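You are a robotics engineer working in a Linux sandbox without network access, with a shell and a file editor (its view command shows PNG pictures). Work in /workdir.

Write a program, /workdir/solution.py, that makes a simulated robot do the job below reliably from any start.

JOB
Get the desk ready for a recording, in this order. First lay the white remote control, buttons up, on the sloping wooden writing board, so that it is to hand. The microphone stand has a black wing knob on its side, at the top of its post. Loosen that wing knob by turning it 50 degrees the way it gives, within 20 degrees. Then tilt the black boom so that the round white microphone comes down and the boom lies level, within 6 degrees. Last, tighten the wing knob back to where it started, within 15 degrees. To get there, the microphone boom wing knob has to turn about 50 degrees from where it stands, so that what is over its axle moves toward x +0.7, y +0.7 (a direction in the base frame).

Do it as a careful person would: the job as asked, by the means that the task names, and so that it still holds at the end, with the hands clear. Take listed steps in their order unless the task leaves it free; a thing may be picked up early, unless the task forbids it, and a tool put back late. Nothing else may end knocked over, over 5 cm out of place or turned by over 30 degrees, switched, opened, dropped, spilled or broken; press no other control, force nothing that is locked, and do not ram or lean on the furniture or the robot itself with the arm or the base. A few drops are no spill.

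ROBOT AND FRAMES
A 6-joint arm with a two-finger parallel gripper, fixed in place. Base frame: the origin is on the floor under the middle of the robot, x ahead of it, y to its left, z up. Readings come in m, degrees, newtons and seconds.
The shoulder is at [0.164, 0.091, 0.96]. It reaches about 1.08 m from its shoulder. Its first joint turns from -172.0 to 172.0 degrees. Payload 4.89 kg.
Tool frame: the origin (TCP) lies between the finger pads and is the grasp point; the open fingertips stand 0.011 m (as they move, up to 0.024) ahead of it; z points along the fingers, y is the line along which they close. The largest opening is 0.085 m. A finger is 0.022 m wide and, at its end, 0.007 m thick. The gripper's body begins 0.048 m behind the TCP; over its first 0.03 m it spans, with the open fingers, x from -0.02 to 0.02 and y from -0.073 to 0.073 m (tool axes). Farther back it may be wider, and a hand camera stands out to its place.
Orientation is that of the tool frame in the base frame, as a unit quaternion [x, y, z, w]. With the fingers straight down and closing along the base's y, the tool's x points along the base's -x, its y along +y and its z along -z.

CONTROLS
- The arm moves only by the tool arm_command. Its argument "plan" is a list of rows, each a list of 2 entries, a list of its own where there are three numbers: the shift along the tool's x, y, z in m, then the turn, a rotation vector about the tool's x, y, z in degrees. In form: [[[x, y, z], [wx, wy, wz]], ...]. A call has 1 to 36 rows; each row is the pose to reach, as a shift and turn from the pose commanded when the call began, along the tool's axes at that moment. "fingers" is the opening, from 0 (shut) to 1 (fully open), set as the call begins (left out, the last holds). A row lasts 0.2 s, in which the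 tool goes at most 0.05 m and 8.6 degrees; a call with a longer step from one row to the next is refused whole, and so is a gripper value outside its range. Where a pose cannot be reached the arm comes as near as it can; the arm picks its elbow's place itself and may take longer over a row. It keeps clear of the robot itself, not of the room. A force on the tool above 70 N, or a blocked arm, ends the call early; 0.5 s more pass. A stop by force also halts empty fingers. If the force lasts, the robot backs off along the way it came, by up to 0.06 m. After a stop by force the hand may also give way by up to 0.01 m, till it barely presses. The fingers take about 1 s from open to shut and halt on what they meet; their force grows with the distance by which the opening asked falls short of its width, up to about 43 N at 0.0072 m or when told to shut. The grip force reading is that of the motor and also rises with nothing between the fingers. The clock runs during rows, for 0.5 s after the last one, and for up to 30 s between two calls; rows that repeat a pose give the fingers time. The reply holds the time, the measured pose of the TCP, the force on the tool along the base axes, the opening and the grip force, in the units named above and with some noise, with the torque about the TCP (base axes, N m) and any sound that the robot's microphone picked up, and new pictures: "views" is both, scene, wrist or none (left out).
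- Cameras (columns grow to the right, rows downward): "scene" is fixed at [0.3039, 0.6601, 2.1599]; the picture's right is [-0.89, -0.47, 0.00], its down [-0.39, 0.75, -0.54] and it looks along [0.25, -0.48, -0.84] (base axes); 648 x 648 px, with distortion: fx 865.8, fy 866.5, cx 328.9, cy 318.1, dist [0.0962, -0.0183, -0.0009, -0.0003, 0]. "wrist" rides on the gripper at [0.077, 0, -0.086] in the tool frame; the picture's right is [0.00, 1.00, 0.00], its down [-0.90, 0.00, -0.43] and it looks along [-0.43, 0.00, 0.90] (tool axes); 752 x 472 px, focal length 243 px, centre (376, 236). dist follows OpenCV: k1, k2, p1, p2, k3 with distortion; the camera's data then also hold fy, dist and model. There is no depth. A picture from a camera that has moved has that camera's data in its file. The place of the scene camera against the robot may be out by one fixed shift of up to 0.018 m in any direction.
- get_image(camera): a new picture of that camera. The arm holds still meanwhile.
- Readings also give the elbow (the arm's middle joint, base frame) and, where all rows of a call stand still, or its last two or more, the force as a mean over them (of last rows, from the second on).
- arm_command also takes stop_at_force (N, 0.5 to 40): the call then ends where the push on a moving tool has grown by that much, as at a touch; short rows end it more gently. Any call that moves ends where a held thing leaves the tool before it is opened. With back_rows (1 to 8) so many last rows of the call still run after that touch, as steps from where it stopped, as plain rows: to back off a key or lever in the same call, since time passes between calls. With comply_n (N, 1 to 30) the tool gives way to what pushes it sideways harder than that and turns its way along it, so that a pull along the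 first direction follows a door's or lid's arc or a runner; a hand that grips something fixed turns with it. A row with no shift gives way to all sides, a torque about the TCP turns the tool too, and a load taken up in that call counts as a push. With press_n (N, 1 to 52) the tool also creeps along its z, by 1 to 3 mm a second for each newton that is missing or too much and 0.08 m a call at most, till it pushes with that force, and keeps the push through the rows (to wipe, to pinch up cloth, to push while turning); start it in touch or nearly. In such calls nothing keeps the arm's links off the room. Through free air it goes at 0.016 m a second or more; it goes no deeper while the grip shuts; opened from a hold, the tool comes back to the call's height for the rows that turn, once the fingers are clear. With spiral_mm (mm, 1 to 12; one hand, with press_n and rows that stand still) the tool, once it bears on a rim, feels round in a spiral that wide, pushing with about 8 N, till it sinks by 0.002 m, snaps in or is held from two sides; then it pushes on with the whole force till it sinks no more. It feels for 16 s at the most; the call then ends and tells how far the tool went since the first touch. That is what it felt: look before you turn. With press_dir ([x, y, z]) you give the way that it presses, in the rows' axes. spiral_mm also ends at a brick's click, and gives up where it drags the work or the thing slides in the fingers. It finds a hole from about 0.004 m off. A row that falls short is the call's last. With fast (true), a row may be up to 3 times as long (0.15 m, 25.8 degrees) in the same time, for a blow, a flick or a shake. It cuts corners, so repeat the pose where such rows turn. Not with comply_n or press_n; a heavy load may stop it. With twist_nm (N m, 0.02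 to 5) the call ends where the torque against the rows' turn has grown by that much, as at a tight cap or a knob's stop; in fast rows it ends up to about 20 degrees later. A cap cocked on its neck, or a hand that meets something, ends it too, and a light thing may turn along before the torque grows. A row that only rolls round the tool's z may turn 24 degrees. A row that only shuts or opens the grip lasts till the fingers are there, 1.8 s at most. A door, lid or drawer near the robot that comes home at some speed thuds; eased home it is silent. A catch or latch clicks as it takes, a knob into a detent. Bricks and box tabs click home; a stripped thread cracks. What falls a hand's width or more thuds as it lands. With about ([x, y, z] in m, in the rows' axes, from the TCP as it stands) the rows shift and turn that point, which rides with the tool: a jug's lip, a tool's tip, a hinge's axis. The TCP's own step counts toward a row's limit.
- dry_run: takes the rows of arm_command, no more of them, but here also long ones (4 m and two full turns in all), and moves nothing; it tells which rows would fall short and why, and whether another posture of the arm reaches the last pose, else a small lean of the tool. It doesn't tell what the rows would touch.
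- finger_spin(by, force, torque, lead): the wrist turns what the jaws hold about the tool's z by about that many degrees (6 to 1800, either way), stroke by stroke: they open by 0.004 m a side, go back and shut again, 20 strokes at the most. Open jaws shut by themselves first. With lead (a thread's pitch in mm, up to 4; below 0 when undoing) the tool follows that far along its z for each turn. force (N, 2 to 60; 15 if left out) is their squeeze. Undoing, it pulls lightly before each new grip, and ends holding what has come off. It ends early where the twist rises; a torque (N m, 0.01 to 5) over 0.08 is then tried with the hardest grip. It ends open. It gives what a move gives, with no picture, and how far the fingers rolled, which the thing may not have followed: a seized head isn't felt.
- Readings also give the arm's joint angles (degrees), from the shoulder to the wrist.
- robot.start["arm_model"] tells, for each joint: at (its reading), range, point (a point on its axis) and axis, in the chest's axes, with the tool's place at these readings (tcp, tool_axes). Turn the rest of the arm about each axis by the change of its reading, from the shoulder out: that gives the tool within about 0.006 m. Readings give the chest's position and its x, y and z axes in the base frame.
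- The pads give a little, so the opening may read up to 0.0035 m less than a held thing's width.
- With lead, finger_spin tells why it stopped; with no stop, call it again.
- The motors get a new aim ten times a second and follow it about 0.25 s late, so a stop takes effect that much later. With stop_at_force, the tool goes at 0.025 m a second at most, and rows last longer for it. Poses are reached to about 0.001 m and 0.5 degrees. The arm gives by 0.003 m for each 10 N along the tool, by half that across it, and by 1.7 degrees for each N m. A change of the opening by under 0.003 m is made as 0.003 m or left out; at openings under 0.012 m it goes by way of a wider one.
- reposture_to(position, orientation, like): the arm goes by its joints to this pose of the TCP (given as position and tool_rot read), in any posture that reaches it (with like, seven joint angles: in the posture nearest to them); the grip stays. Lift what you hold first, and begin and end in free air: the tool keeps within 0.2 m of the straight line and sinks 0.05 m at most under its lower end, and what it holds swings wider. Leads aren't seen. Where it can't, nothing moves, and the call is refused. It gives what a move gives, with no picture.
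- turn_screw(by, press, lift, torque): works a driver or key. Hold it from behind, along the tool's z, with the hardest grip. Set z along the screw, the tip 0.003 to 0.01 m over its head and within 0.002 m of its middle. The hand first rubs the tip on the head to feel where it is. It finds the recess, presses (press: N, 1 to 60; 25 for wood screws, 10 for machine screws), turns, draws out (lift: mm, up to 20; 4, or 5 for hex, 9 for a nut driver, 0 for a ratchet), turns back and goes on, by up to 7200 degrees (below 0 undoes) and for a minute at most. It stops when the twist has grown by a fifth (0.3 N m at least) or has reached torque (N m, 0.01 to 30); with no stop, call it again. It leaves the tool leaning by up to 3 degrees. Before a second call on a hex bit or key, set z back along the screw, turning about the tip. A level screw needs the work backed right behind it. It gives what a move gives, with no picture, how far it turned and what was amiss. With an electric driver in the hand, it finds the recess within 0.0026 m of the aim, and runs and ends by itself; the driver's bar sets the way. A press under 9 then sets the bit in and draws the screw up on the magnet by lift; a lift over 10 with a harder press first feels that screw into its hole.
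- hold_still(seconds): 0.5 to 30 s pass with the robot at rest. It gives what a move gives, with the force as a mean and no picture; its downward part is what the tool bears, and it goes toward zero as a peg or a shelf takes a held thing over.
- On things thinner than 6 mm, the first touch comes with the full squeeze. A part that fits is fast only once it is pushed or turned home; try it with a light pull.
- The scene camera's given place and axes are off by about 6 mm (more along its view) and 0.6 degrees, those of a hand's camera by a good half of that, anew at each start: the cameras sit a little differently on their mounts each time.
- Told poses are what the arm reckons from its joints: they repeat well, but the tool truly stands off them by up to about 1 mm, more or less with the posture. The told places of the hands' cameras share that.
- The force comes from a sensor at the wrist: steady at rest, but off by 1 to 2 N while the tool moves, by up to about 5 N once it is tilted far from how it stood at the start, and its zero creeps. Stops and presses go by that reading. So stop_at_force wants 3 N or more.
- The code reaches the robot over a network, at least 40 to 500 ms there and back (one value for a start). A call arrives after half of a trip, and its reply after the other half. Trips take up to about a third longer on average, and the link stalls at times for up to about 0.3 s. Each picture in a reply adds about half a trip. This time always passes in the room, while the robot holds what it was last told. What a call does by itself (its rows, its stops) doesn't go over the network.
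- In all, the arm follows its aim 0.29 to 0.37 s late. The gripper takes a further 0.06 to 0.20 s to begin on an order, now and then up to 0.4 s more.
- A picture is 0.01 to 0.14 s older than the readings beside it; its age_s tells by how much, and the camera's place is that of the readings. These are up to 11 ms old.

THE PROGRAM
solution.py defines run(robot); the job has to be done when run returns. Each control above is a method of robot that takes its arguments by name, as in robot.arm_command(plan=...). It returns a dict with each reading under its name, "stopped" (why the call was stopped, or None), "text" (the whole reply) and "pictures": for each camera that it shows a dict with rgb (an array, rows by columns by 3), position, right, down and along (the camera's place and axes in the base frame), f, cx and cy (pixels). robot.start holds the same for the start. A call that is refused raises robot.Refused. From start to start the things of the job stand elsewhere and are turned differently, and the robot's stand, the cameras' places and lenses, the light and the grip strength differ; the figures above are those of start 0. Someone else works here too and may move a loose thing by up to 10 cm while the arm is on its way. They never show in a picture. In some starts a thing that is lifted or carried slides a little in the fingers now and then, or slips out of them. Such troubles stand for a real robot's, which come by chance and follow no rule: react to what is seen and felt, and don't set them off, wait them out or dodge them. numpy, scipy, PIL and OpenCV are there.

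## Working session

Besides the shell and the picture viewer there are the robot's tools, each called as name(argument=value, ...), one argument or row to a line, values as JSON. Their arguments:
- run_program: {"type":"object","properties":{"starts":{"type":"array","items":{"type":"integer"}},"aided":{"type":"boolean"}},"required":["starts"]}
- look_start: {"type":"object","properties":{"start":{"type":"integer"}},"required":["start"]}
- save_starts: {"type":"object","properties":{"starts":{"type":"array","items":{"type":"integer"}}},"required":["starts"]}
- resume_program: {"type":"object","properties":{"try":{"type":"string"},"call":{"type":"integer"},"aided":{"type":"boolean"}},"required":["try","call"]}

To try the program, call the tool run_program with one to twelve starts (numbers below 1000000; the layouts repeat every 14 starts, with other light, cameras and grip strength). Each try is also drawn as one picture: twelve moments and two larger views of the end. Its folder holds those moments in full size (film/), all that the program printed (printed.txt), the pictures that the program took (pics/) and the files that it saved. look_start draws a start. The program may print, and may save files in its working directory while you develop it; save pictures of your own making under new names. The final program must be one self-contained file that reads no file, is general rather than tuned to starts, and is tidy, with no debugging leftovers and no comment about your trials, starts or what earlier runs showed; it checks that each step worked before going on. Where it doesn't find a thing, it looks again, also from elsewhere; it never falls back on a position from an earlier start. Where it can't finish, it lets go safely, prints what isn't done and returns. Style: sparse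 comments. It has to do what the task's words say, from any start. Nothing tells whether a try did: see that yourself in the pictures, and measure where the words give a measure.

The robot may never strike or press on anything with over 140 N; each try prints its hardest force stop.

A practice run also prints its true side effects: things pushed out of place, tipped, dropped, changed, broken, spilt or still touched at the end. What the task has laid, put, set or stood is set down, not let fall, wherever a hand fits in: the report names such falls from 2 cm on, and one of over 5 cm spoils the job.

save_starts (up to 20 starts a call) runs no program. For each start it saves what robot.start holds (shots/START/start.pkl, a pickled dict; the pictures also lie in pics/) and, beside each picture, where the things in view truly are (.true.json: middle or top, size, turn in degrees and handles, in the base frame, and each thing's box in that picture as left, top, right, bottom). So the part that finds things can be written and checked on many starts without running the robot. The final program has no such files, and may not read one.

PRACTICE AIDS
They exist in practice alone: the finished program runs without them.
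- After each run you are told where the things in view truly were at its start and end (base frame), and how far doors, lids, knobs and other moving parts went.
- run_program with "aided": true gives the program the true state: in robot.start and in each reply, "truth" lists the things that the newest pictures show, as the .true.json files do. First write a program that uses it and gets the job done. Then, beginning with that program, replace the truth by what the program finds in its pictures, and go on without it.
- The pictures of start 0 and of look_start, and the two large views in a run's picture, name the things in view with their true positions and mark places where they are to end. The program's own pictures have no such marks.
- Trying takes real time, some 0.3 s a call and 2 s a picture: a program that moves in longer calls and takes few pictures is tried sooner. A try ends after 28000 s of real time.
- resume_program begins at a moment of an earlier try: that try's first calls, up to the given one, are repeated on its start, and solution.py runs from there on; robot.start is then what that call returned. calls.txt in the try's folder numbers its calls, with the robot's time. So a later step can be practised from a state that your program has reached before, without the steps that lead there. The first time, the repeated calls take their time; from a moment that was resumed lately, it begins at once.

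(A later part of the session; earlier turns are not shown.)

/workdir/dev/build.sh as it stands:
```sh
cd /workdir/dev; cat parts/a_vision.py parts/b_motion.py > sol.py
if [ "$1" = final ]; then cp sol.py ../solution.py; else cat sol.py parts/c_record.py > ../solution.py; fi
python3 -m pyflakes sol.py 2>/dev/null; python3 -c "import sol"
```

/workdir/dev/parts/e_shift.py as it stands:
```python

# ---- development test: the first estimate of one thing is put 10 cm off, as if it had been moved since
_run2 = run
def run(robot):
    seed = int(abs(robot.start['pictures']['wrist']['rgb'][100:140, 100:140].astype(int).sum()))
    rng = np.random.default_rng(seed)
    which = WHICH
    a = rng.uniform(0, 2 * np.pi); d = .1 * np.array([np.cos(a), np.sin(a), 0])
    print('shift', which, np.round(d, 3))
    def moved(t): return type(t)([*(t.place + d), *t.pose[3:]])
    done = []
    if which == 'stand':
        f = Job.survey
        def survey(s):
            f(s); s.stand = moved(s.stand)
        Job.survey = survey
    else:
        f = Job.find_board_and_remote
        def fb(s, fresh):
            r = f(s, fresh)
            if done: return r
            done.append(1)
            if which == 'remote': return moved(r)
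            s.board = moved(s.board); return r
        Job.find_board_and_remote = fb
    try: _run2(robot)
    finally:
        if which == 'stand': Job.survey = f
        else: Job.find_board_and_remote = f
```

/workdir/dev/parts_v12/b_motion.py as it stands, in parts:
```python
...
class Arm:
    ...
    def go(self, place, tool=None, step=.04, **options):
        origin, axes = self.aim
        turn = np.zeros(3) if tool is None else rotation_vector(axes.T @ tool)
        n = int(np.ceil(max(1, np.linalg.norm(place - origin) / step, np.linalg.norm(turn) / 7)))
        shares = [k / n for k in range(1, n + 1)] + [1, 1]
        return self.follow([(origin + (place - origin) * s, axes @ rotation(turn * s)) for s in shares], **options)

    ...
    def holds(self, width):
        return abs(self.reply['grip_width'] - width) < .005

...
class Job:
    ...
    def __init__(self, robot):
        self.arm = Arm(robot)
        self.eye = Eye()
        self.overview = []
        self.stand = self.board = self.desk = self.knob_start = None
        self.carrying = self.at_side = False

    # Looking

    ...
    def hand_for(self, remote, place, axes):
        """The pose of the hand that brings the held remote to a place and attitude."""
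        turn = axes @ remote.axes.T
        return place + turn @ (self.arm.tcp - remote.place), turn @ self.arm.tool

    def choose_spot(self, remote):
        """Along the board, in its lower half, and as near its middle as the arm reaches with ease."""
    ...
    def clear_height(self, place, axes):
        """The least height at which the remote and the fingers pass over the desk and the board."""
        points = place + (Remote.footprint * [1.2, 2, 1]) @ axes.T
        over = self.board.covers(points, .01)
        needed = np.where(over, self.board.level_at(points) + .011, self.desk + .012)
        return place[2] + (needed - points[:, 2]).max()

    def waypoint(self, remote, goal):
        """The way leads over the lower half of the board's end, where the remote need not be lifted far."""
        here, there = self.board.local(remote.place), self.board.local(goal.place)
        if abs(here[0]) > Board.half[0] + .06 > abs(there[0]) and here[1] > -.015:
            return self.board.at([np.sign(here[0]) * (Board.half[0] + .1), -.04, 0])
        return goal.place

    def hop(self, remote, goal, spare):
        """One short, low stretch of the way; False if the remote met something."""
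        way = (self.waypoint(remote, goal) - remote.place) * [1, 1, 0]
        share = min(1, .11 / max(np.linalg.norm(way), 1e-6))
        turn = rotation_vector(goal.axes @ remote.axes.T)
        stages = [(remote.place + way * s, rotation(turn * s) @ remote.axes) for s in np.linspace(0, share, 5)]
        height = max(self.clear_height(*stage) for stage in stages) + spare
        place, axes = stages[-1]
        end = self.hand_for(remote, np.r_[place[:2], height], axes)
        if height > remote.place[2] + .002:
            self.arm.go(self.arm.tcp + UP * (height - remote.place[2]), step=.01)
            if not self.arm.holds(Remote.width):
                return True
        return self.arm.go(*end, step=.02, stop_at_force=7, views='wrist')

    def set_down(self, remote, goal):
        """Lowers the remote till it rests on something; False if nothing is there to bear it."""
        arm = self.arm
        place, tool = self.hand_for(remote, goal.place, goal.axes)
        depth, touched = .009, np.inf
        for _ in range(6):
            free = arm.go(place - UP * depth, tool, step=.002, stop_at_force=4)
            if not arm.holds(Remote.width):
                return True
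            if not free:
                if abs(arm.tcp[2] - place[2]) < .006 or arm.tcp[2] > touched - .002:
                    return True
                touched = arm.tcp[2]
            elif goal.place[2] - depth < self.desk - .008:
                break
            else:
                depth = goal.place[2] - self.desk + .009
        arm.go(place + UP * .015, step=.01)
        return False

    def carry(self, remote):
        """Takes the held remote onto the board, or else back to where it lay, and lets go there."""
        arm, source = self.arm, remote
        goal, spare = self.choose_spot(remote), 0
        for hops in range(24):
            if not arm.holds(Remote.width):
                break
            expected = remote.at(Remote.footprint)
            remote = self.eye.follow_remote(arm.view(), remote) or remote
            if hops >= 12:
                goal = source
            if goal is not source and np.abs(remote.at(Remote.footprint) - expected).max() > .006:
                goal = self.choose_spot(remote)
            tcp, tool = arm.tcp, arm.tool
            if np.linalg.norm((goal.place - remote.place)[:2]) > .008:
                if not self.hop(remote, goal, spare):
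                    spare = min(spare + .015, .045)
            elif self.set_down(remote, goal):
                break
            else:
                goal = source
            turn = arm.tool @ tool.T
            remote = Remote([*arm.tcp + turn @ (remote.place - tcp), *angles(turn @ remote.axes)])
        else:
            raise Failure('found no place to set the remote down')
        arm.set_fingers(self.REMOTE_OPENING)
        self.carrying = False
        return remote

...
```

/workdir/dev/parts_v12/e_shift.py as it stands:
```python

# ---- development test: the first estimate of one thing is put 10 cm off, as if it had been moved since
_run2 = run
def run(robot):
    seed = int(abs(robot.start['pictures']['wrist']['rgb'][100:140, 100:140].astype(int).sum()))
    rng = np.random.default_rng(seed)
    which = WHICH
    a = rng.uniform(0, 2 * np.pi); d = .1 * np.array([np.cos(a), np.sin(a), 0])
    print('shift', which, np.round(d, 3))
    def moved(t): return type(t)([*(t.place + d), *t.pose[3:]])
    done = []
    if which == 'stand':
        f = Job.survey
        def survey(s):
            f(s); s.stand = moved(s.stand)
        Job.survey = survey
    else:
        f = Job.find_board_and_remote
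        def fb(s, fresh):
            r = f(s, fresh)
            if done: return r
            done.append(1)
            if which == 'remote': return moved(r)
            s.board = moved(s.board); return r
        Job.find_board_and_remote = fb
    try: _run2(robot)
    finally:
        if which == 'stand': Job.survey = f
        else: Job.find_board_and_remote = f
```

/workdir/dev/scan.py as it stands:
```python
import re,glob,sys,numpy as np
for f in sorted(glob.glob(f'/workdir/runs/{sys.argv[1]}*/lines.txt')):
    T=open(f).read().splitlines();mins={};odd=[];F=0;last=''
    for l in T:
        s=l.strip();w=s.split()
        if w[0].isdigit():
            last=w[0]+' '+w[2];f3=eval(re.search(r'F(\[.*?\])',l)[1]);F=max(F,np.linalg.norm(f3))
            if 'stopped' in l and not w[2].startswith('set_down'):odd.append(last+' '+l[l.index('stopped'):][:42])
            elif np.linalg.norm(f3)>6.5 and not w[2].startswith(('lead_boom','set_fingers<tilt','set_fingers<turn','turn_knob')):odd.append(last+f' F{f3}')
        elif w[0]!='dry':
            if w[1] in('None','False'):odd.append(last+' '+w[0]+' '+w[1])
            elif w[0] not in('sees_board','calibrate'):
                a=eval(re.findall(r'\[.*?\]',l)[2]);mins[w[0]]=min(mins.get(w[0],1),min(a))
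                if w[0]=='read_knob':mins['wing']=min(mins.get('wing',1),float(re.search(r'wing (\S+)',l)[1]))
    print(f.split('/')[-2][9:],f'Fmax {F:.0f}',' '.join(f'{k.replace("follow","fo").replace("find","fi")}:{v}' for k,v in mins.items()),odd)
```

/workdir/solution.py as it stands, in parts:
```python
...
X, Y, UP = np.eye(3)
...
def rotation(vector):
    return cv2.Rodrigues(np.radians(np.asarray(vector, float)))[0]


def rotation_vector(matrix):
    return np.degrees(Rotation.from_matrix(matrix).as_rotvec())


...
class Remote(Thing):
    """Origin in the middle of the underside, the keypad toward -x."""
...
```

```bash
cd /workdir/dev && cp parts_v12/a_vision.py parts/a_vision.py && sh build.sh && cat > t19.py <<'E'
import re,glob,numpy as np,sys
for pre in sys.argv[1:]:
  for f in sorted(glob.glob(f'/workdir/runs/{pre}*/lines.txt')):
    out=[];prev=None
    for l in open(f):
        m=re.match(r'(\d+) t\d+ (\S+) p(\[.*?\]) F(\[.*?\])',l)
        if not m:continue
        F=np.array(eval(m[4]));p=np.array(eval(m[3]))
        if m[2].startswith('hop') and 'PIC' in l:
            w=(p-prev[1])[:2];w/=np.linalg.norm(w)+1e-9
            out.append(f'{-(F-prev[0])[:2]@w:.1f}/{-F[:2]@w:.1f}'+('S' if 'stopped' in l else ''))
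        prev=F,p
    print(f.split('/')[-2],' '.join(out))
E
python3 t19.py 012 013
```

```text
012_start1001 1.0/-0.4 0.3/-1.0 1.1/0.7 -0.8/-0.0 -0.1/-0.1
012_start10079 0.3/0.9 0.6/0.9 -0.1/-0.7 0.6/-0.1 0.1/-0.1
012_start11093 0.5/0.4 -0.3/0.2 -0.2/1.3 -0.5/0.8 1.1/1.9
012_start12101 0.0/-1.0 0.0/-0.3 0.0/1.3 -0.2/1.2 0.1/1.2
012_start2003 -0.2/0.0 0.4/0.4 0.2/0.7 0.0/0.7 -0.1/0.6
012_start3007 0.1/0.6 -0.0/0.8 0.2/0.0 -0.2/-0.1 -0.1/-0.3
012_start4013 0.8/0.8 -0.1/0.6 0.2/0.8 0.1/0.9
012_start5021 -0.7/-0.9 0.3/-1.1 -0.1/-1.2 0.0/-1.2
012_start6029 0.4/0.5 0.2/1.0 -0.4/0.6 0.3/0.9
012_start7039 0.4/0.3 0.1/0.4 0.8/0.2 -0.1/0.1 -0.7/-0.5
012_start8053 0.2/0.1 0.9/0.5 -0.1/0.3 -0.1/0.2
012_start9067 0.2/0.3 0.5/-0.8 -0.2/-1.0 0.1/-0.9
013_start0 3.5/3.2 -0.3/0.2 0.5/0.7 -0.1/0.6 -0.2/-0.2
013_start1 0.5/1.1 0.2/1.3 -0.2/1.0
013_start2 -0.6/-1.2 -0.1/-1.1 0.4/-0.7 0.1/-0.6S 0.2/-0.7
013_start3 0.4/0.1 2.6/3.4 0.6/0.3 0.4/0.7 -0.1/0.7 -0.2/-1.1
013_start4 3.3/2.9 -0.7/2.2 0.4/0.3 -0.3/-0.1 0.3/0.2 -0.0/0.1
013_start5 -0.2/0.0 -0.5/-0.3S -0.2/-0.3 0.6/0.2 -1.0/-0.8 -0.1/-0.9
```

```bash
cd /workdir/dev && python3 - <<'E'
p='parts/b_motion.py';s=open(p).read()
old=s[s.index("    def hop(self, remote, goal, spare):"):s.index("    def set_down")]
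new='''    def hop(self, remote, goal):
        """One short, low stretch of the way; False if the remote met something."""
        arm = self.arm
        way = (self.waypoint(remote, goal) - remote.place) * [1, 1, 0]
        share = min(1, .11 / max(np.linalg.norm(way), 1e-6))
        turn = rotation_vector(goal.axes @ remote.axes.T)
        stages = [(remote.place + way * s, rotation(turn * s) @ remote.axes) for s in np.linspace(0, share, 5)]
        height = max(self.clear_height(*stage) for stage in stages) + self.spare_height
        place, axes = stages[-1]
        end = self.hand_for(remote, np.r_[place[:2], height], axes)
        if height > remote.place[2] + .002:
            arm.go(arm.tcp + UP * (height - remote.place[2]), step=.01)
            if not arm.holds(Remote.width):
                return True
        before = np.array(arm.reply['wrist_force'])
        free = arm.go(*end, step=.02, stop_at_force=3, views='wrist')
        return free and (before - arm.reply['wrist_force']) @ way <= 2 * np.linalg.norm(way)

'''
s=s.replace(old,new)
s=s.replace("        goal, spare = self.choose_spot(remote), 0\n","        goal = self.choose_spot(remote)\n")
s=s.replace('''                if not self.hop(remote, goal, spare):
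                    spare = min(spare + .015, .045)
''','''                if not self.hop(remote, goal):
                    goal, self.spare_height = source, min(self.spare_height + .01, .04)
''')
s=s.replace("        self.carrying = self.at_side = False\n","        self.carrying = self.at_side = False\n        self.spare_height = 0\n")
open(p,'w').write(s)
E
sh build.sh; (echo "WHICH='board'"; cat parts/e_shift.py) >> ../solution.py
```

```text
(no output)
```

run_program(
  starts=[0,3,4,5,6,7],
)

```text
start 0: the program ran to its end; ended at 207 s after 84 calls; force stops 0; side effects: none; picture: runs/014_start0/film.png
truly, at the start (base frame, m): white remote control middle [0.801, -0.051, 0.715], turned 72.0 degrees; wooden writing slope middle [1.016, -0.336, 0.742], turned -55.0 degrees; microphone boom wing knob middle [0.635, 0.25, 0.979], turned to 0.0 degrees (shut 0.0, open 90.0); microphone boom middle [0.674, 0.236, 1.013], turned to 25.0 degrees (shut 0.0, open 35.0)
truly, at the end (base frame, m): white remote control middle [0.976, -0.37, 0.748], turned 37.0 degrees; wooden writing slope middle [1.017, -0.339, 0.742], turned -54.0 degrees; microphone boom wing knob middle [0.635, 0.25, 0.979], turned to 0.8 degrees (shut 0.0, open 90.0); microphone boom middle [0.683, 0.245, 1.003], turned to 0.4 degrees (shut 0.0, open 35.0); microphone boom swivel middle [0.656, 0.229, 0.977], turned to -0.5 degrees (shut 0.0, open 60.0)
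truly, parts that move: microphone boom wing knob turns from 0 (shut) to 90 (open) degrees: 0 at the start, 0 to 49.5 on the way, 0.8 at the end; microphone boom turns from 0 (shut) to 35 (open) degrees: 25 at the start, 0.4 to 25 on the way, 0.4 at the end; microphone boom swivel turns from 0 (shut) to 60 (open) degrees: -0 at the start, -0.5 to -0 on the way, -0.5 at the end; pop filter turns from 0 (shut) to 45 (open) degrees: 0 at the start, 0 to 0 on the way, 0 at the end; microphone turns from 0 (shut) to 30 (open) degrees: -0 at the start, -0.3 to -0 on the way, -0.3 at the end; white remote's mode button slides from 0 (shut) to 1 (open) mm: -0 at the start, -0 to -0 on the way, -0 at the end; white remote's cooler button slides from 0 (shut) to 1 (open) mm: -0 at the start, -0 to -0 on the way, -0 at the end; white remote's warmer button slides from 0 (shut) to 1 (open) mm: -0 at the start, -0 to -0 on the way, -0 at the end
shift board [ 0.011 -0.099  0.   ]
The remote lies on the board, the boom is level and the knob is tight.

start 3: the program ran to its end; ended at 260 s after 90 calls; force stops 0; side effects: none; picture: runs/014_start3/film.png
truly, at the start (base frame, m): white remote control middle [0.765, -0.016, 0.715], turned 72.0 degrees; wooden writing slope middle [1.038, -0.403, 0.742], turned -65.0 degrees; microphone boom wing knob middle [0.6, 0.285, 0.979], turned to 0.0 degrees (shut 0.0, open 90.0); microphone boom middle [0.639, 0.271, 1.013], turned to 25.0 degrees (shut 0.0, open 35.0); microphone boom swivel middle [0.62, 0.265, 0.977], turned to -0.0 degrees (shut 0.0, open 60.0); microphone lead loop middle [0.715, 0.406, 1.074]; microphone back plug middle [0.735, 0.431, 1.103], turned -45.0 degrees; microphone middle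 [0.774, 0.393, 1.117], turned to -0.0 degrees (shut 0.0, open 30.0); pop filter middle [0.812, 0.345, 1.127], turned to 0.0 degrees (shut 0.0, open 45.0)
truly, at the end (base frame, m): white remote control middle [0.978, -0.408, 0.746], turned 26.0 degrees; wooden writing slope middle [1.041, -0.405, 0.743], turned -64.0 degrees; microphone boom wing knob middle [0.6, 0.285, 0.979], turned to 0.0 degrees (shut 0.0, open 90.0); microphone boom middle [0.648, 0.28, 1.003], turned to 0.5 degrees (shut 0.0, open 35.0); microphone boom swivel middle [0.62, 0.265, 0.977], turned to -0.0 degrees (shut 0.0, open 60.0)
truly, parts that move: microphone boom wing knob turns from 0 (shut) to 90 (open) degrees: 0 at the start, 0 to 49.3 on the way, 0 at the end; microphone boom turns from 0 (shut) to 35 (open) degrees: 25 at the start, 0.5 to 25 on the way, 0.5 at the end; microphone boom swivel turns from 0 (shut) to 60 (open) degrees: -0 at the start, -0 to 0.1 on the way, -0 at the end; microphone turns from 0 (shut) to 30 (open) degrees: -0 at the start, -0.4 to -0 on the way, -0.4 at the end; pop filter turns from 0 (shut) to 45 (open) degrees: 0 at the start, 0 to 0 on the way, 0 at the end; white remote's mode button slides from 0 (shut) to 1 (open) mm: -0 at the start, -0 to -0 on the way, -0 at the end; white remote's warmer button slides from 0 (shut) to 1 (open) mm: -0 at the start, -0 to -0 on the way, -0 at the end; white remote's cooler button slides from 0 (shut) to 1 (open) mm: -0 at the start, -0 to -0 on the way, -0 at the end
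shift board [ 0.  -0.1  0. ]
The remote lies on the board, the boom is level and the knob is tight.

start 4: the program ran to its end; ended at 231 s after 81 calls; force stops 0; side effects: none; picture: runs/014_start4/film.png
truly, at the start (base frame, m): white remote control middle [0.765, 0.055, 0.715], turned 72.0 degrees; wooden writing slope middle [1.0, -0.22, 0.742], turned -50.0 degrees; microphone boom wing knob middle [0.6, 0.356, 0.979], turned to 0.0 degrees (shut 0.0, open 90.0); microphone boom middle [0.639, 0.342, 1.013], turned to 25.0 degrees (shut 0.0, open 35.0); microphone boom swivel middle [0.62, 0.335, 0.977], turned to -0.0 degrees (shut 0.0, open 60.0); microphone lead loop middle [0.715, 0.477, 1.074]
truly, at the end (base frame, m): white remote control middle [0.964, -0.257, 0.748], turned 41.0 degrees; wooden writing slope middle [1.002, -0.221, 0.742], turned -50.0 degrees; microphone boom wing knob middle [0.6, 0.356, 0.979], turned to 2.4 degrees (shut 0.0, open 90.0); microphone boom middle [0.648, 0.35, 1.003], turned to 0.8 degrees (shut 0.0, open 35.0); microphone boom swivel middle [0.62, 0.335, 0.977], turned to -0.4 degrees (shut 0.0, open 60.0)
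truly, parts that move: microphone boom wing knob turns from 0 (shut) to 90 (open) degrees: 0 at the start, 0 to 49.9 on the way, 2.4 at the end; microphone boom turns from 0 (shut) to 35 (open) degrees: 25 at the start, 0.8 to 25 on the way, 0.8 at the end; microphone boom swivel turns from 0 (shut) to 60 (open) degrees: -0 at the start, -0.4 to -0 on the way, -0.4 at the end; white remote's mode button slides from 0 (shut) to 1 (open) mm: -0 at the start, -0 to -0 on the way, -0 at the end; white remote's cooler button slides from 0 (shut) to 1 (open) mm: -0 at the start, -0 to -0 on the way, -0 at the end; white remote's warmer button slides from 0 (shut) to 1 (open) mm: -0 at the start, -0 to -0 on the way, -0 at the end; white remote's on button slides from 0 (shut) to 1 (open) mm: -0 at the start, -0 to -0 on the way, -0 at the end; blue key fob's button slides from 0 (shut) to 4 (open) mm: -0 at the start, -0 to -0 on the way, -0 at the end
shift board [ 0.017 -0.099  0.   ]
The remote lies on the board, the boom is level and the knob is tight.

start 5: the program ran to its end; ended at 234 s after 88 calls; force stops 0; side effects: none; picture: runs/014_start5/film.png
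truly, at the start (base frame, m): white remote control middle [0.73, 0.02, 0.715], turned 72.0 degrees; wooden writing slope middle [0.956, -0.323, 0.741], turned -35.0 degrees; microphone boom wing knob middle [0.565, 0.32, 0.979], turned to 0.0 degrees (shut 0.0, open 90.0); microphone boom middle [0.603, 0.306, 1.013], turned to 25.0 degrees (shut 0.0, open 35.0); microphone boom swivel middle [0.585, 0.3, 0.977], turned to -0.0 degrees (shut 0.0, open 60.0); microphone lead loop middle [0.679, 0.441, 1.074]; microphone back plug middle [0.699, 0.467, 1.103], turned -45.0 degrees; microphone middle [0.738, 0.429, 1.117], turned to -0.0 degrees (shut 0.0, open 30.0)
truly, at the end (base frame, m): white remote control middle [0.928, -0.366, 0.746], turned 55.0 degrees; wooden writing slope middle [0.958, -0.324, 0.741], turned -35.0 degrees; microphone boom wing knob middle [0.565, 0.32, 0.979], turned to 0.4 degrees (shut 0.0, open 90.0); microphone boom middle [0.612, 0.315, 1.003], turned to 0.7 degrees (shut 0.0, open 35.0); microphone boom swivel middle [0.585, 0.3, 0.977], turned to 0.2 degrees (shut 0.0, open 60.0)
truly, parts that move: microphone boom wing knob turns from 0 (shut) to 90 (open) degrees: 0 at the start, 0 to 48.9 on the way, 0.4 at the end; microphone boom turns from 0 (shut) to 35 (open) degrees: 25 at the start, 0.7 to 25 on the way, 0.7 at the end; microphone boom swivel turns from 0 (shut) to 60 (open) degrees: -0 at the start, -0 to 0.2 on the way, 0.2 at the end; microphone turns from 0 (shut) to 30 (open) degrees: -0 at the start, -0.3 to -0 on the way, -0.3 at the end; pop filter turns from 0 (shut) to 45 (open) degrees: 0 at the start, 0 to 0 on the way, -0 at the end; white remote's mode button slides from 0 (shut) to 1 (open) mm: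 -0 at the start, -0 to -0 on the way, -0 at the end; white remote's warmer button slides from 0 (shut) to 1 (open) mm: -0 at the start, -0 to -0 on the way, -0 at the end; white remote's cooler button slides from 0 (shut) to 1 (open) mm: -0 at the start, -0 to -0 on the way, -0 at the end
shift board [ 0.049 -0.087  0.   ]
The remote lies on the board, the boom is level and the knob is tight.

start 6: the program ran to its end; ended at 228 s after 82 calls; force stops 0; side effects: none; picture: runs/014_start6/film.png
truly, at the start (base frame, m): white remote control middle [0.765, 0.055, 0.715], turned 72.0 degrees; wooden writing slope middle [0.941, -0.23, 0.741], turned -51.0 degrees; microphone boom wing knob middle [0.6, 0.356, 0.979], turned to 0.0 degrees (shut 0.0, open 90.0); microphone boom middle [0.639, 0.342, 1.013], turned to 25.0 degrees (shut 0.0, open 35.0)
truly, at the end (base frame, m): white remote control middle [0.901, -0.267, 0.746], turned 40.0 degrees; wooden writing slope middle [0.942, -0.231, 0.741], turned -50.0 degrees; microphone boom wing knob middle [0.6, 0.356, 0.979], turned to 0.2 degrees (shut 0.0, open 90.0); microphone boom middle [0.647, 0.351, 1.003], turned to 0.9 degrees (shut 0.0, open 35.0); microphone boom swivel middle [0.62, 0.336, 0.977], turned to -0.1 degrees (shut 0.0, open 60.0)
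truly, parts that move: microphone boom wing knob turns from 0 (shut) to 90 (open) degrees: 0 at the start, 0 to 49.6 on the way, 0.2 at the end; microphone boom turns from 0 (shut) to 35 (open) degrees: 25 at the start, 0.9 to 25 on the way, 0.9 at the end; microphone boom swivel turns from 0 (shut) to 60 (open) degrees: -0 at the start, -0.3 to -0 on the way, -0.1 at the end; white remote's mode button slides from 0 (shut) to 1 (open) mm: -0 at the start, -0 to -0 on the way, -0 at the end; white remote's cooler button slides from 0 (shut) to 1 (open) mm: -0 at the start, -0 to -0 on the way, -0 at the end; white remote's warmer button slides from 0 (shut) to 1 (open) mm: -0 at the start, -0 to -0 on the way, -0 at the end; white remote's on button slides from 0 (shut) to 1 (open) mm: -0 at the start, -0 to -0 on the way, -0 at the end; orange key fob's button slides from 0 (shut) to 4 (open) mm: -0 at the start, -0 to -0 on the way, -0 at the end
shift board [-0.014 -0.099  0.   ]
The remote lies on the board, the boom is level and the knob is tight.

start 7: the program ran to its end; ended at 195 s after 70 calls; force stops 0; side effects: none; picture: runs/014_start7/film.png
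truly, at the start (base frame, m): white remote control middle [0.695, -0.016, 0.715], turned 72.0 degrees; wooden writing slope middle [0.909, -0.353, 0.741], turned -38.0 degrees; microphone boom wing knob middle [0.529, 0.285, 0.979], turned to 0.0 degrees (shut 0.0, open 90.0); microphone boom middle [0.568, 0.271, 1.013], turned to 25.0 degrees (shut 0.0, open 35.0); microphone boom swivel middle [0.549, 0.265, 0.977], turned to -0.0 degrees (shut 0.0, open 60.0)
truly, at the end (base frame, m): white remote control middle [0.828, -0.309, 0.753], turned 52.0 degrees; wooden writing slope middle [0.909, -0.353, 0.741], turned -38.0 degrees; microphone boom wing knob middle [0.529, 0.286, 0.979], turned to 3.9 degrees (shut 0.0, open 90.0); microphone boom middle [0.577, 0.28, 1.003], turned to -0.0 degrees (shut 0.0, open 35.0); microphone boom swivel middle [0.549, 0.265, 0.977], turned to -0.9 degrees (shut 0.0, open 60.0)
truly, parts that move: microphone boom wing knob turns from 0 (shut) to 90 (open) degrees: 0 at the start, 0 to 50.1 on the way, 3.9 at the end; microphone boom turns from 0 (shut) to 35 (open) degrees: 25 at the start, 0 to 25 on the way, -0 at the end; microphone boom swivel turns from 0 (shut) to 60 (open) degrees: -0 at the start, -0.9 to -0 on the way, -0.9 at the end; pop filter turns from 0 (shut) to 45 (open) degrees: 0 at the start, 0 to 0 on the way, -0 at the end; microphone turns from 0 (shut) to 30 (open) degrees: -0 at the start, -0.3 to -0 on the way, -0.3 at the end; white remote's mode button slides from 0 (shut) to 1 (open) mm: -0 at the start, -0 to -0 on the way, -0 at the end; white remote's warmer button slides from 0 (shut) to 1 (open) mm: -0 at the start, -0 to -0 on the way, -0 at the end; white remote's cooler button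 slides from 0 (shut) to 1 (open) mm: -0 at the start, -0 to -0 on the way, -0 at the end
shift board [-0.05   0.087  0.   ]
The remote lies on the board, the boom is level and the knob is tight.
```

```bash
cd /workdir/dev && python3 t19.py 014; python3 scan.py 014 | cut -c1-600
```

```text
014_start0 -0.4/0.2S 0.9/0.0 0.8/0.6 0.3/0.2 0.3/0.5 -0.6/-0.1
014_start3 0.2/0.2 -0.9/-0.4S 0.8/0.4 -0.1/0.3 0.5/0.6 0.7/0.7 -0.2/0.5 0.2/0.7 -0.4/0.3
014_start4 0.1/-0.2S -0.0/0.4 -0.5/-0.3 1.0/0.2 -0.5/-0.3 0.2/-0.2
014_start5 -0.3/-0.3 -0.1/-0.5S 0.6/0.6 0.0/0.6 0.3/0.0 -0.2/0.1 0.0/-0.4 0.3/-0.1 -0.3/-0.4
014_start6 0.4/-0.2S -0.3/-0.3 0.7/0.2 1.4/0.4 0.4/0.7 -0.7/0.1
014_start7 0.5/-0.2 0.2/0.0 -0.4/-0.9 0.7/-0.2 0.1/0.1
0 Fmax 18 fi_stand:0.95 fi_board:0.78 fi_remote:0.87 fo_remote:0.65 fo_stand:0.48 read_knob:0.58 wing:0.91 ['9 hop<carry stopped in row 6: the force on the tool ch', '15 look_back<lay_remote sees_board False']
3 Fmax 17 fi_stand:0.84 fi_board:0.83 fi_remote:0.86 fo_remote:0.62 fo_stand:0.43 read_knob:0.57 wing:0.89 ['11 hop<carry stopped in row 5: the force on the tool ch', '18 look_back<lay_remote sees_board False']
4 Fmax 17 fi_stand:0.89 fi_board:0.73 fi_remote:0.85 fo_remote:0.62 fo_stand:0.48 read_knob:0.52 wing:0.91 ['8 hop<carry stopped in row 6: the force on the tool ch', '14 look_back<lay_remote sees_board False']
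5 Fmax 18 fi_stand:0.78 fi_board:0.57 fi_remote:0.82 fo_remote:0.58 fo_stand:0.52 read_knob:0.55 wing:0.89 ['11 hop<carry stopped in row 5: the force on the tool ch', '18 look_back<lay_remote sees_board False']
6 Fmax 17 fi_stand:0.9 fi_board:0.75 fi_remote:0.84 fo_remote:0.65 fo_stand:0.52 read_knob:0.55 wing:0.91 ['9 hop<carry stopped in row 7: the force on the tool ch', '15 look_back<lay_remote sees_board False']
7 Fmax 18 fi_stand:0.73 fi_board:0.7 fi_remote:0.85 fo_remote:0.62 fo_stand:0.43 read_knob:0.54 wing:0.87 ['18 look_back<lay_remote sees_board False']
```

```bash
cd /workdir/dev && sh build.sh; (echo "WHICH='remote'"; cat parts/e_shift.py) >> ../solution.py
```

```text
(no output)
```

run_program(
  starts=[8,9,10,11],
)

```text
start 8: the program ran to its end; ended at 185 s after 70 calls; force stops 0; side effects: none; picture: runs/015_start8/film.png
truly, at the start (base frame, m): white remote control middle [0.765, -0.016, 0.715], turned 72.0 degrees; wooden writing slope middle [1.011, -0.366, 0.741], turned -46.0 degrees; microphone boom wing knob middle [0.6, 0.285, 0.979], turned to 0.0 degrees (shut 0.0, open 90.0); microphone boom middle [0.639, 0.271, 1.013], turned to 25.0 degrees (shut 0.0, open 35.0); microphone boom swivel middle [0.62, 0.265, 0.977], turned to -0.0 degrees (shut 0.0, open 60.0); microphone lead loop middle [0.715, 0.406, 1.074]; microphone back plug middle [0.734, 0.432, 1.103], turned -45.0 degrees
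truly, at the end (base frame, m): white remote control middle [0.974, -0.396, 0.747], turned 44.0 degrees; wooden writing slope middle [1.011, -0.366, 0.741], turned -46.0 degrees; microphone boom wing knob middle [0.6, 0.285, 0.979], turned to 2.7 degrees (shut 0.0, open 90.0); microphone boom middle [0.647, 0.28, 1.003], turned to 0.4 degrees (shut 0.0, open 35.0); microphone boom swivel middle [0.62, 0.265, 0.977], turned to -0.0 degrees (shut 0.0, open 60.0)
truly, parts that move: microphone boom wing knob turns from 0 (shut) to 90 (open) degrees: 0 at the start, 0 to 50.2 on the way, 2.7 at the end; microphone boom turns from 0 (shut) to 35 (open) degrees: 25 at the start, 0.4 to 25 on the way, 0.4 at the end; microphone boom swivel turns from 0 (shut) to 60 (open) degrees: -0 at the start, -0.1 to 0.1 on the way, -0 at the end; pop filter turns from 0 (shut) to 45 (open) degrees: 0 at the start, 0 to 0 on the way, 0 at the end; microphone turns from 0 (shut) to 30 (open) degrees: -0 at the start, -0.3 to -0 on the way, -0.3 at the end; white remote's warmer button slides from 0 (shut) to 1 (open) mm: -0 at the start, -0 to -0 on the way, -0 at the end; white remote's on button slides from 0 (shut) to 1 (open) mm: -0 at the start, -0 to -0 on the way, -0 at the end; white remote's cooler button slides from 0 (shut) to 1 (open) mm: -0 at the start, -0 to -0 on the way, -0 at the end
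shift remote [-0.037  0.093  0.   ]
The remote lies on the board, the boom is level and the knob is tight.

start 9: the program ran to its end; ended at 192 s after 70 calls; force stops 0; side effects: none; picture: runs/015_start9/film.png
truly, at the start (base frame, m): white remote control middle [0.765, -0.016, 0.715], turned 72.0 degrees; wooden writing slope middle [0.966, -0.326, 0.741], turned -51.0 degrees; microphone boom wing knob middle [0.6, 0.285, 0.979], turned to 0.0 degrees (shut 0.0, open 90.0); microphone boom middle [0.639, 0.271, 1.013], turned to 25.0 degrees (shut 0.0, open 35.0)
truly, at the end (base frame, m): white remote control middle [0.926, -0.354, 0.747], turned 39.0 degrees; wooden writing slope middle [0.966, -0.326, 0.741], turned -51.0 degrees; microphone boom wing knob middle [0.6, 0.285, 0.979], turned to 1.3 degrees (shut 0.0, open 90.0); microphone boom middle [0.648, 0.28, 1.003], turned to 0.2 degrees (shut 0.0, open 35.0); microphone boom swivel middle [0.62, 0.265, 0.977], turned to -0.2 degrees (shut 0.0, open 60.0)
truly, parts that move: microphone boom wing knob turns from 0 (shut) to 90 (open) degrees: 0 at the start, 0 to 50 on the way, 1.3 at the end; microphone boom turns from 0 (shut) to 35 (open) degrees: 25 at the start, 0.2 to 25 on the way, 0.2 at the end; microphone boom swivel turns from 0 (shut) to 60 (open) degrees: -0 at the start, -0.2 to 0.1 on the way, -0.2 at the end; pop filter turns from 0 (shut) to 45 (open) degrees: 0 at the start, 0 to 0 on the way, 0 at the end; microphone turns from 0 (shut) to 30 (open) degrees: -0 at the start, -0.3 to -0 on the way, -0.3 at the end; white remote's mode button slides from 0 (shut) to 1 (open) mm: -0 at the start, -0 to -0 on the way, -0 at the end; white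 remote's cooler button slides from 0 (shut) to 1 (open) mm: -0 at the start, -0 to -0 on the way, -0 at the end; white remote's warmer button slides from 0 (shut) to 1 (open) mm: -0 at the start, -0 to -0 on the way, -0 at the end
shift remote [ 0.072 -0.07   0.   ]
The remote lies on the board, the boom is level and the knob is tight.

start 10: the program ran to its end; ended at 176 s after 73 calls; force stops 0; side effects: none; picture: runs/015_start10/film.png
truly, at the start (base frame, m): white remote control middle [0.801, 0.02, 0.715], turned 72.0 degrees; wooden writing slope middle [1.075, -0.366, 0.741], turned -45.0 degrees; microphone boom wing knob middle [0.635, 0.32, 0.979], turned to 0.0 degrees (shut 0.0, open 90.0); microphone boom middle [0.674, 0.306, 1.013], turned to 25.0 degrees (shut 0.0, open 35.0); microphone boom swivel middle [0.656, 0.3, 0.977], turned to -0.0 degrees (shut 0.0, open 60.0); microphone lead loop middle [0.75, 0.441, 1.074]
truly, at the end (base frame, m): white remote control middle [0.979, -0.365, 0.743], turned 44.0 degrees; wooden writing slope middle [1.075, -0.366, 0.741], turned -45.0 degrees; microphone boom wing knob middle [0.635, 0.32, 0.979], turned to 1.9 degrees (shut 0.0, open 90.0); microphone boom middle [0.683, 0.315, 1.003], turned to 0.0 degrees (shut 0.0, open 35.0); microphone boom swivel middle [0.656, 0.3, 0.977], turned to -0.2 degrees (shut 0.0, open 60.0)
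truly, parts that move: microphone boom wing knob turns from 0 (shut) to 90 (open) degrees: 0 at the start, 0 to 49.9 on the way, 1.9 at the end; microphone boom turns from 0 (shut) to 35 (open) degrees: 25 at the start, 0 to 25 on the way, 0 at the end; microphone boom swivel turns from 0 (shut) to 60 (open) degrees: -0 at the start, -0.2 to -0 on the way, -0.2 at the end; white remote's on button slides from 0 (shut) to 1 (open) mm: -0 at the start, -0 to -0 on the way, -0 at the end; white remote's cooler button slides from 0 (shut) to 1 (open) mm: -0 at the start, -0 to -0 on the way, -0 at the end; white remote's warmer button slides from 0 (shut) to 1 (open) mm: -0 at the start, -0 to -0 on the way, -0 at the end; white remote's mode button slides from 0 (shut) to 1 (open) mm: -0 at the start, -0 to -0 on the way, -0 at the end; brown key fob's button slides from 0 (shut) to 4 (open) mm: -0 at the start, -0 to -0 on the way, -0 at the end
shift remote [-0.099  0.016  0.   ]
The remote lies on the board, the boom is level and the knob is tight.

start 11: the program ran to its end; ended at 193 s after 72 calls; force stops 0; side effects: none; picture: runs/015_start11/film.png
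truly, at the start (base frame, m): white remote control middle [0.801, -0.051, 0.715], turned 72.0 degrees; wooden writing slope middle [1.03, -0.351, 0.742], turned -37.0 degrees; microphone boom wing knob middle [0.635, 0.25, 0.979], turned to 0.0 degrees (shut 0.0, open 90.0); microphone boom middle [0.674, 0.236, 1.013], turned to 25.0 degrees (shut 0.0, open 35.0); microphone boom swivel middle [0.656, 0.229, 0.977], turned to -0.0 degrees (shut 0.0, open 60.0); pop filter middle [0.847, 0.31, 1.127], turned to 0.0 degrees (shut 0.0, open 45.0); microphone lead loop middle [0.75, 0.371, 1.074]; microphone middle [0.809, 0.358, 1.117], turned to -0.0 degrees (shut 0.0, open 30.0); microphone back plug middle [0.77, 0.396, 1.103], turned -45.0 degrees
truly, at the end (base frame, m): white remote control middle [0.977, -0.388, 0.746], turned 54.0 degrees; wooden writing slope middle [1.03, -0.351, 0.742], turned -37.0 degrees; microphone boom wing knob middle [0.635, 0.25, 0.979], turned to 0.4 degrees (shut 0.0, open 90.0); microphone boom middle [0.683, 0.245, 1.003], turned to 0.7 degrees (shut 0.0, open 35.0); microphone boom swivel middle [0.655, 0.23, 0.977], turned to -0.6 degrees (shut 0.0, open 60.0)
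truly, parts that move: microphone boom wing knob turns from 0 (shut) to 90 (open) degrees: 0 at the start, 0 to 48.6 on the way, 0.4 at the end; microphone boom turns from 0 (shut) to 35 (open) degrees: 25 at the start, 0.7 to 25 on the way, 0.7 at the end; microphone boom swivel turns from 0 (shut) to 60 (open) degrees: -0 at the start, -0.6 to -0 on the way, -0.6 at the end; pop filter turns from 0 (shut) to 45 (open) degrees: 0 at the start, 0 to 0 on the way, -0 at the end; microphone turns from 0 (shut) to 30 (open) degrees: -0 at the start, -0.4 to -0 on the way, -0.4 at the end; white remote's warmer button slides from 0 (shut) to 1 (open) mm: -0 at the start, -0 to -0 on the way, -0 at the end; white remote's on button slides from 0 (shut) to 1 (open) mm: -0 at the start, -0 to -0 on the way, -0 at the end; white remote's mode button slides from 0 (shut) to 1 (open) mm: -0 at the start, -0 to -0 on the way, -0 at the end
shift remote [-0.002  0.1    0.   ]
The remote lies on the board, the boom is level and the knob is tight.
```

```bash
cd /workdir/dev && python3 scan.py 015 | cut -c1-600; sh build.sh; (echo "WHICH='stand'"; cat parts/e_shift.py) >> ../solution.py
```

```text
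10 Fmax 18 fi_stand:0.75 fi_board:0.81 fi_remote:0.85 fo_remote:0.57 fo_stand:0.49 read_knob:0.55 wing:0.79 []
11 Fmax 18 fi_stand:0.87 fi_board:0.9 fi_remote:0.69 fo_remote:0.58 fo_stand:0.44 read_knob:0.53 wing:0.86 []
8 Fmax 17 fi_stand:0.79 fi_board:0.82 fi_remote:0.63 fo_remote:0.69 fo_stand:0.52 read_knob:0.55 wing:0.91 []
9 Fmax 20 fi_stand:0.82 fi_board:0.85 fi_remote:0.86 fo_remote:0.68 fo_stand:0.36 read_knob:0.54 wing:0.91 ['3 grip_remote<lay_remote find_remote None']
```

run_program(
  starts=[12,13,14,15],
)

```text
start 12: the program ran to its end; ended at 203 s after 70 calls; force stops 0; side effects: none; picture: runs/016_start12/film.png
truly, at the start (base frame, m): white remote control middle [0.765, -0.016, 0.715], turned 72.0 degrees; wooden writing slope middle [1.009, -0.352, 0.742], turned -53.0 degrees; microphone boom wing knob middle [0.6, 0.285, 0.979], turned to 0.0 degrees (shut 0.0, open 90.0); microphone boom middle [0.639, 0.271, 1.013], turned to 25.0 degrees (shut 0.0, open 35.0); microphone boom swivel middle [0.62, 0.265, 0.977], turned to -0.0 degrees (shut 0.0, open 60.0)
truly, at the end (base frame, m): white remote control middle [0.969, -0.382, 0.748], turned 37.0 degrees; wooden writing slope middle [1.009, -0.352, 0.742], turned -53.0 degrees; microphone boom wing knob middle [0.6, 0.285, 0.979], turned to 1.0 degrees (shut 0.0, open 90.0); microphone boom middle [0.647, 0.28, 1.003], turned to 0.9 degrees (shut 0.0, open 35.0); microphone boom swivel middle [0.62, 0.265, 0.977], turned to -0.1 degrees (shut 0.0, open 60.0)
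truly, parts that move: microphone boom wing knob turns from 0 (shut) to 90 (open) degrees: 0 at the start, 0 to 49.6 on the way, 1 at the end; microphone boom turns from 0 (shut) to 35 (open) degrees: 25 at the start, 0.9 to 25 on the way, 0.9 at the end; microphone boom swivel turns from 0 (shut) to 60 (open) degrees: -0 at the start, -0.2 to -0 on the way, -0.1 at the end; pop filter turns from 0 (shut) to 45 (open) degrees: 0 at the start, 0 to 0 on the way, 0 at the end; microphone turns from 0 (shut) to 30 (open) degrees: -0 at the start, -0.3 to -0 on the way, -0.3 at the end; white remote's mode button slides from 0 (shut) to 1 (open) mm: -0 at the start, -0 to -0 on the way, -0 at the end; white remote's warmer button slides from 0 (shut) to 1 (open) mm: -0 at the start, -0 to -0 on the way, -0 at the end; white remote's cooler button slides from 0 (shut) to 1 (open) mm: -0 at the start, -0 to -0 on the way, -0 at the end
shift stand [0.095 0.031 0.   ]
The remote lies on the board, the boom is level and the knob is tight.

start 13: the program ran to its end; ended at 194 s after 77 calls; force stops 0; side effects: none; picture: runs/016_start13/film.png
truly, at the start (base frame, m): white remote control middle [0.73, -0.051, 0.715], turned 72.0 degrees; wooden writing slope middle [0.996, -0.43, 0.741], turned -42.0 degrees; microphone boom wing knob middle [0.565, 0.249, 0.979], turned to 0.0 degrees (shut 0.0, open 90.0); microphone boom middle [0.603, 0.236, 1.013], turned to 25.0 degrees (shut 0.0, open 35.0); microphone boom swivel middle [0.585, 0.229, 0.977], turned to -0.0 degrees (shut 0.0, open 60.0); microphone lead loop middle [0.679, 0.371, 1.074]; microphone back plug middle [0.699, 0.396, 1.103], turned -45.0 degrees; microphone middle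 [0.738, 0.358, 1.117], turned to -0.0 degrees (shut 0.0, open 30.0); pop filter middle [0.776, 0.31, 1.127], turned to 0.0 degrees (shut 0.0, open 45.0)
truly, at the end (base frame, m): white remote control middle [0.94, -0.46, 0.745], turned 48.0 degrees; wooden writing slope middle [0.996, -0.43, 0.741], turned -42.0 degrees; microphone boom wing knob middle [0.565, 0.249, 0.979], turned to 1.9 degrees (shut 0.0, open 90.0); microphone boom middle [0.612, 0.244, 1.003], turned to 0.3 degrees (shut 0.0, open 35.0); microphone boom swivel middle [0.585, 0.229, 0.977], turned to -0.1 degrees (shut 0.0, open 60.0)
truly, parts that move: microphone boom wing knob turns from 0 (shut) to 90 (open) degrees: 0 at the start, 0 to 50.1 on the way, 1.9 at the end; microphone boom turns from 0 (shut) to 35 (open) degrees: 25 at the start, 0.3 to 25 on the way, 0.3 at the end; microphone boom swivel turns from 0 (shut) to 60 (open) degrees: -0 at the start, -0.2 to -0 on the way, -0.1 at the end; microphone turns from 0 (shut) to 30 (open) degrees: -0 at the start, -0.3 to -0 on the way, -0.3 at the end; pop filter turns from 0 (shut) to 45 (open) degrees: 0 at the start, 0 to 0 on the way, -0 at the end; white remote's mode button slides from 0 (shut) to 1 (open) mm: -0 at the start, -0 to -0 on the way, -0 at the end; white remote's warmer button slides from 0 (shut) to 1 (open) mm: -0 at the start, -0 to -0 on the way, -0 at the end; white remote's cooler button slides from 0 (shut) to 1 (open) mm: -0 at the start, -0 to -0 on the way, -0 at the end
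shift stand [ 0.02  -0.098  0.   ]
The remote lies on the board, the boom is level and the knob is tight.

start 14: the program ran to its end; ended at 179 s after 70 calls; force stops 0; side effects: none; picture: runs/016_start14/film.png
truly, at the start (base frame, m): white remote control middle [0.801, -0.051, 0.715], turned 72.0 degrees; wooden writing slope middle [1.016, -0.336, 0.742], turned -55.0 degrees; microphone boom wing knob middle [0.635, 0.25, 0.979], turned to 0.0 degrees (shut 0.0, open 90.0); microphone boom middle [0.674, 0.236, 1.013], turned to 25.0 degrees (shut 0.0, open 35.0); microphone boom swivel middle [0.656, 0.229, 0.977], turned to -0.0 degrees (shut 0.0, open 60.0); microphone lead loop middle [0.75, 0.371, 1.074]; microphone back plug middle [0.77, 0.396, 1.103], turned -45.0 degrees
truly, at the end (base frame, m): white remote control middle [0.973, -0.364, 0.748], turned 36.0 degrees; wooden writing slope middle [1.016, -0.337, 0.742], turned -55.0 degrees; microphone boom wing knob middle [0.635, 0.25, 0.979], turned to 2.8 degrees (shut 0.0, open 90.0); microphone boom middle [0.683, 0.245, 1.003], turned to 0.4 degrees (shut 0.0, open 35.0); microphone boom swivel middle [0.655, 0.229, 0.977], turned to -0.1 degrees (shut 0.0, open 60.0)
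truly, parts that move: microphone boom wing knob turns from 0 (shut) to 90 (open) degrees: 0 at the start, 0 to 50.4 on the way, 2.8 at the end; microphone boom turns from 0 (shut) to 35 (open) degrees: 25 at the start, 0.4 to 25 on the way, 0.4 at the end; microphone boom swivel turns from 0 (shut) to 60 (open) degrees: -0 at the start, -0.1 to -0 on the way, -0.1 at the end; pop filter turns from 0 (shut) to 45 (open) degrees: 0 at the start, 0 to 0 on the way, -0 at the end; microphone turns from 0 (shut) to 30 (open) degrees: -0 at the start, -0.3 to -0 on the way, -0.3 at the end; white remote's mode button slides from 0 (shut) to 1 (open) mm: -0 at the start, -0 to -0 on the way, -0 at the end; white remote's warmer button slides from 0 (shut) to 1 (open) mm: -0 at the start, -0 to -0 on the way, -0 at the end; white remote's cooler button slides from 0 (shut) to 1 (open) mm: -0 at the start, -0 to -0 on the way, -0 at the end
shift stand [0.1   0.001 0.   ]
The remote lies on the board, the boom is level and the knob is tight.

start 15: the program ran to its end; ended at 236 s after 83 calls; force stops 0; side effects: none; picture: runs/016_start15/film.png
truly, at the start (base frame, m): white remote control middle [0.801, 0.02, 0.715], turned 72.0 degrees; wooden writing slope middle [0.982, -0.278, 0.741], turned -41.0 degrees; microphone boom wing knob middle [0.635, 0.32, 0.979], turned to 0.0 degrees (shut 0.0, open 90.0); microphone boom middle [0.674, 0.306, 1.013], turned to 25.0 degrees (shut 0.0, open 35.0)
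truly, at the end (base frame, m): white remote control middle [0.948, -0.314, 0.746], turned 49.0 degrees; wooden writing slope middle [0.982, -0.278, 0.741], turned -41.0 degrees; microphone boom wing knob middle [0.635, 0.32, 0.979], turned to 2.4 degrees (shut 0.0, open 90.0); microphone boom middle [0.683, 0.315, 1.003], turned to 0.6 degrees (shut 0.0, open 35.0); microphone boom swivel middle [0.656, 0.3, 0.977], turned to -0.3 degrees (shut 0.0, open 60.0)
truly, parts that move: microphone boom wing knob turns from 0 (shut) to 90 (open) degrees: 0 at the start, 0 to 50.1 on the way, 2.4 at the end; microphone boom turns from 0 (shut) to 35 (open) degrees: 25 at the start, 0.6 to 25 on the way, 0.6 at the end; microphone boom swivel turns from 0 (shut) to 60 (open) degrees: -0 at the start, -0.5 to 0.1 on the way, -0.3 at the end; white remote's mode button slides from 0 (shut) to 1 (open) mm: -0 at the start, -0 to -0 on the way, -0 at the end; white remote's cooler button slides from 0 (shut) to 1 (open) mm: -0 at the start, -0 to -0 on the way, -0 at the end; white remote's warmer button slides from 0 (shut) to 1 (open) mm: -0 at the start, -0 to -0 on the way, -0 at the end; white remote's on button slides from 0 (shut) to 1 (open) mm: -0 at the start, -0 to -0 on the way, -0 at the end; blue key fob's button slides from 0 (shut) to 4 (open) mm: -0 at the start, -0 to -0 on the way, -0 at the end
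shift stand [0.  0.1 0. ]
The remote lies on the board, the boom is level and the knob is tight.
```

```bash
cd /workdir/dev && python3 scan.py 016 | cut -c1-600; sh build.sh
```

```text
12 Fmax 17 fi_stand:0.82 fi_board:0.75 fi_remote:0.87 fo_remote:0.66 fo_stand:0.56 read_knob:0.56 wing:0.91 ['18 approach_stand<loosen_knob follow_stand None']
13 Fmax 19 fi_stand:0.78 fi_board:0.7 fi_remote:0.84 fo_remote:0.66 fo_stand:0.56 read_knob:0.58 wing:0.9 ['1 survey<survey calibrate False', '2 survey<survey calibrate False', '3 survey<survey calibrate False', '4 survey<survey calibrate False', '24 approach_stand<loosen_knob follow_stand None']
14 Fmax 18 fi_stand:0.92 fi_board:0.65 fi_remote:0.88 fo_remote:0.68 fo_stand:0.52 read_knob:0.57 wing:0.89 ['17 approach_stand<loosen_knob follow_stand None']
15 Fmax 17 fi_stand:0.81 fi_board:0.72 fi_remote:0.87 fo_remote:0.69 fo_stand:0.4 read_knob:0.57 wing:0.9 ['9 hop<carry stopped in row 8: the held thing left the ', '12 look_back<lay_remote sees_board False', '30 approach_stand<loosen_knob follow_stand None']
```

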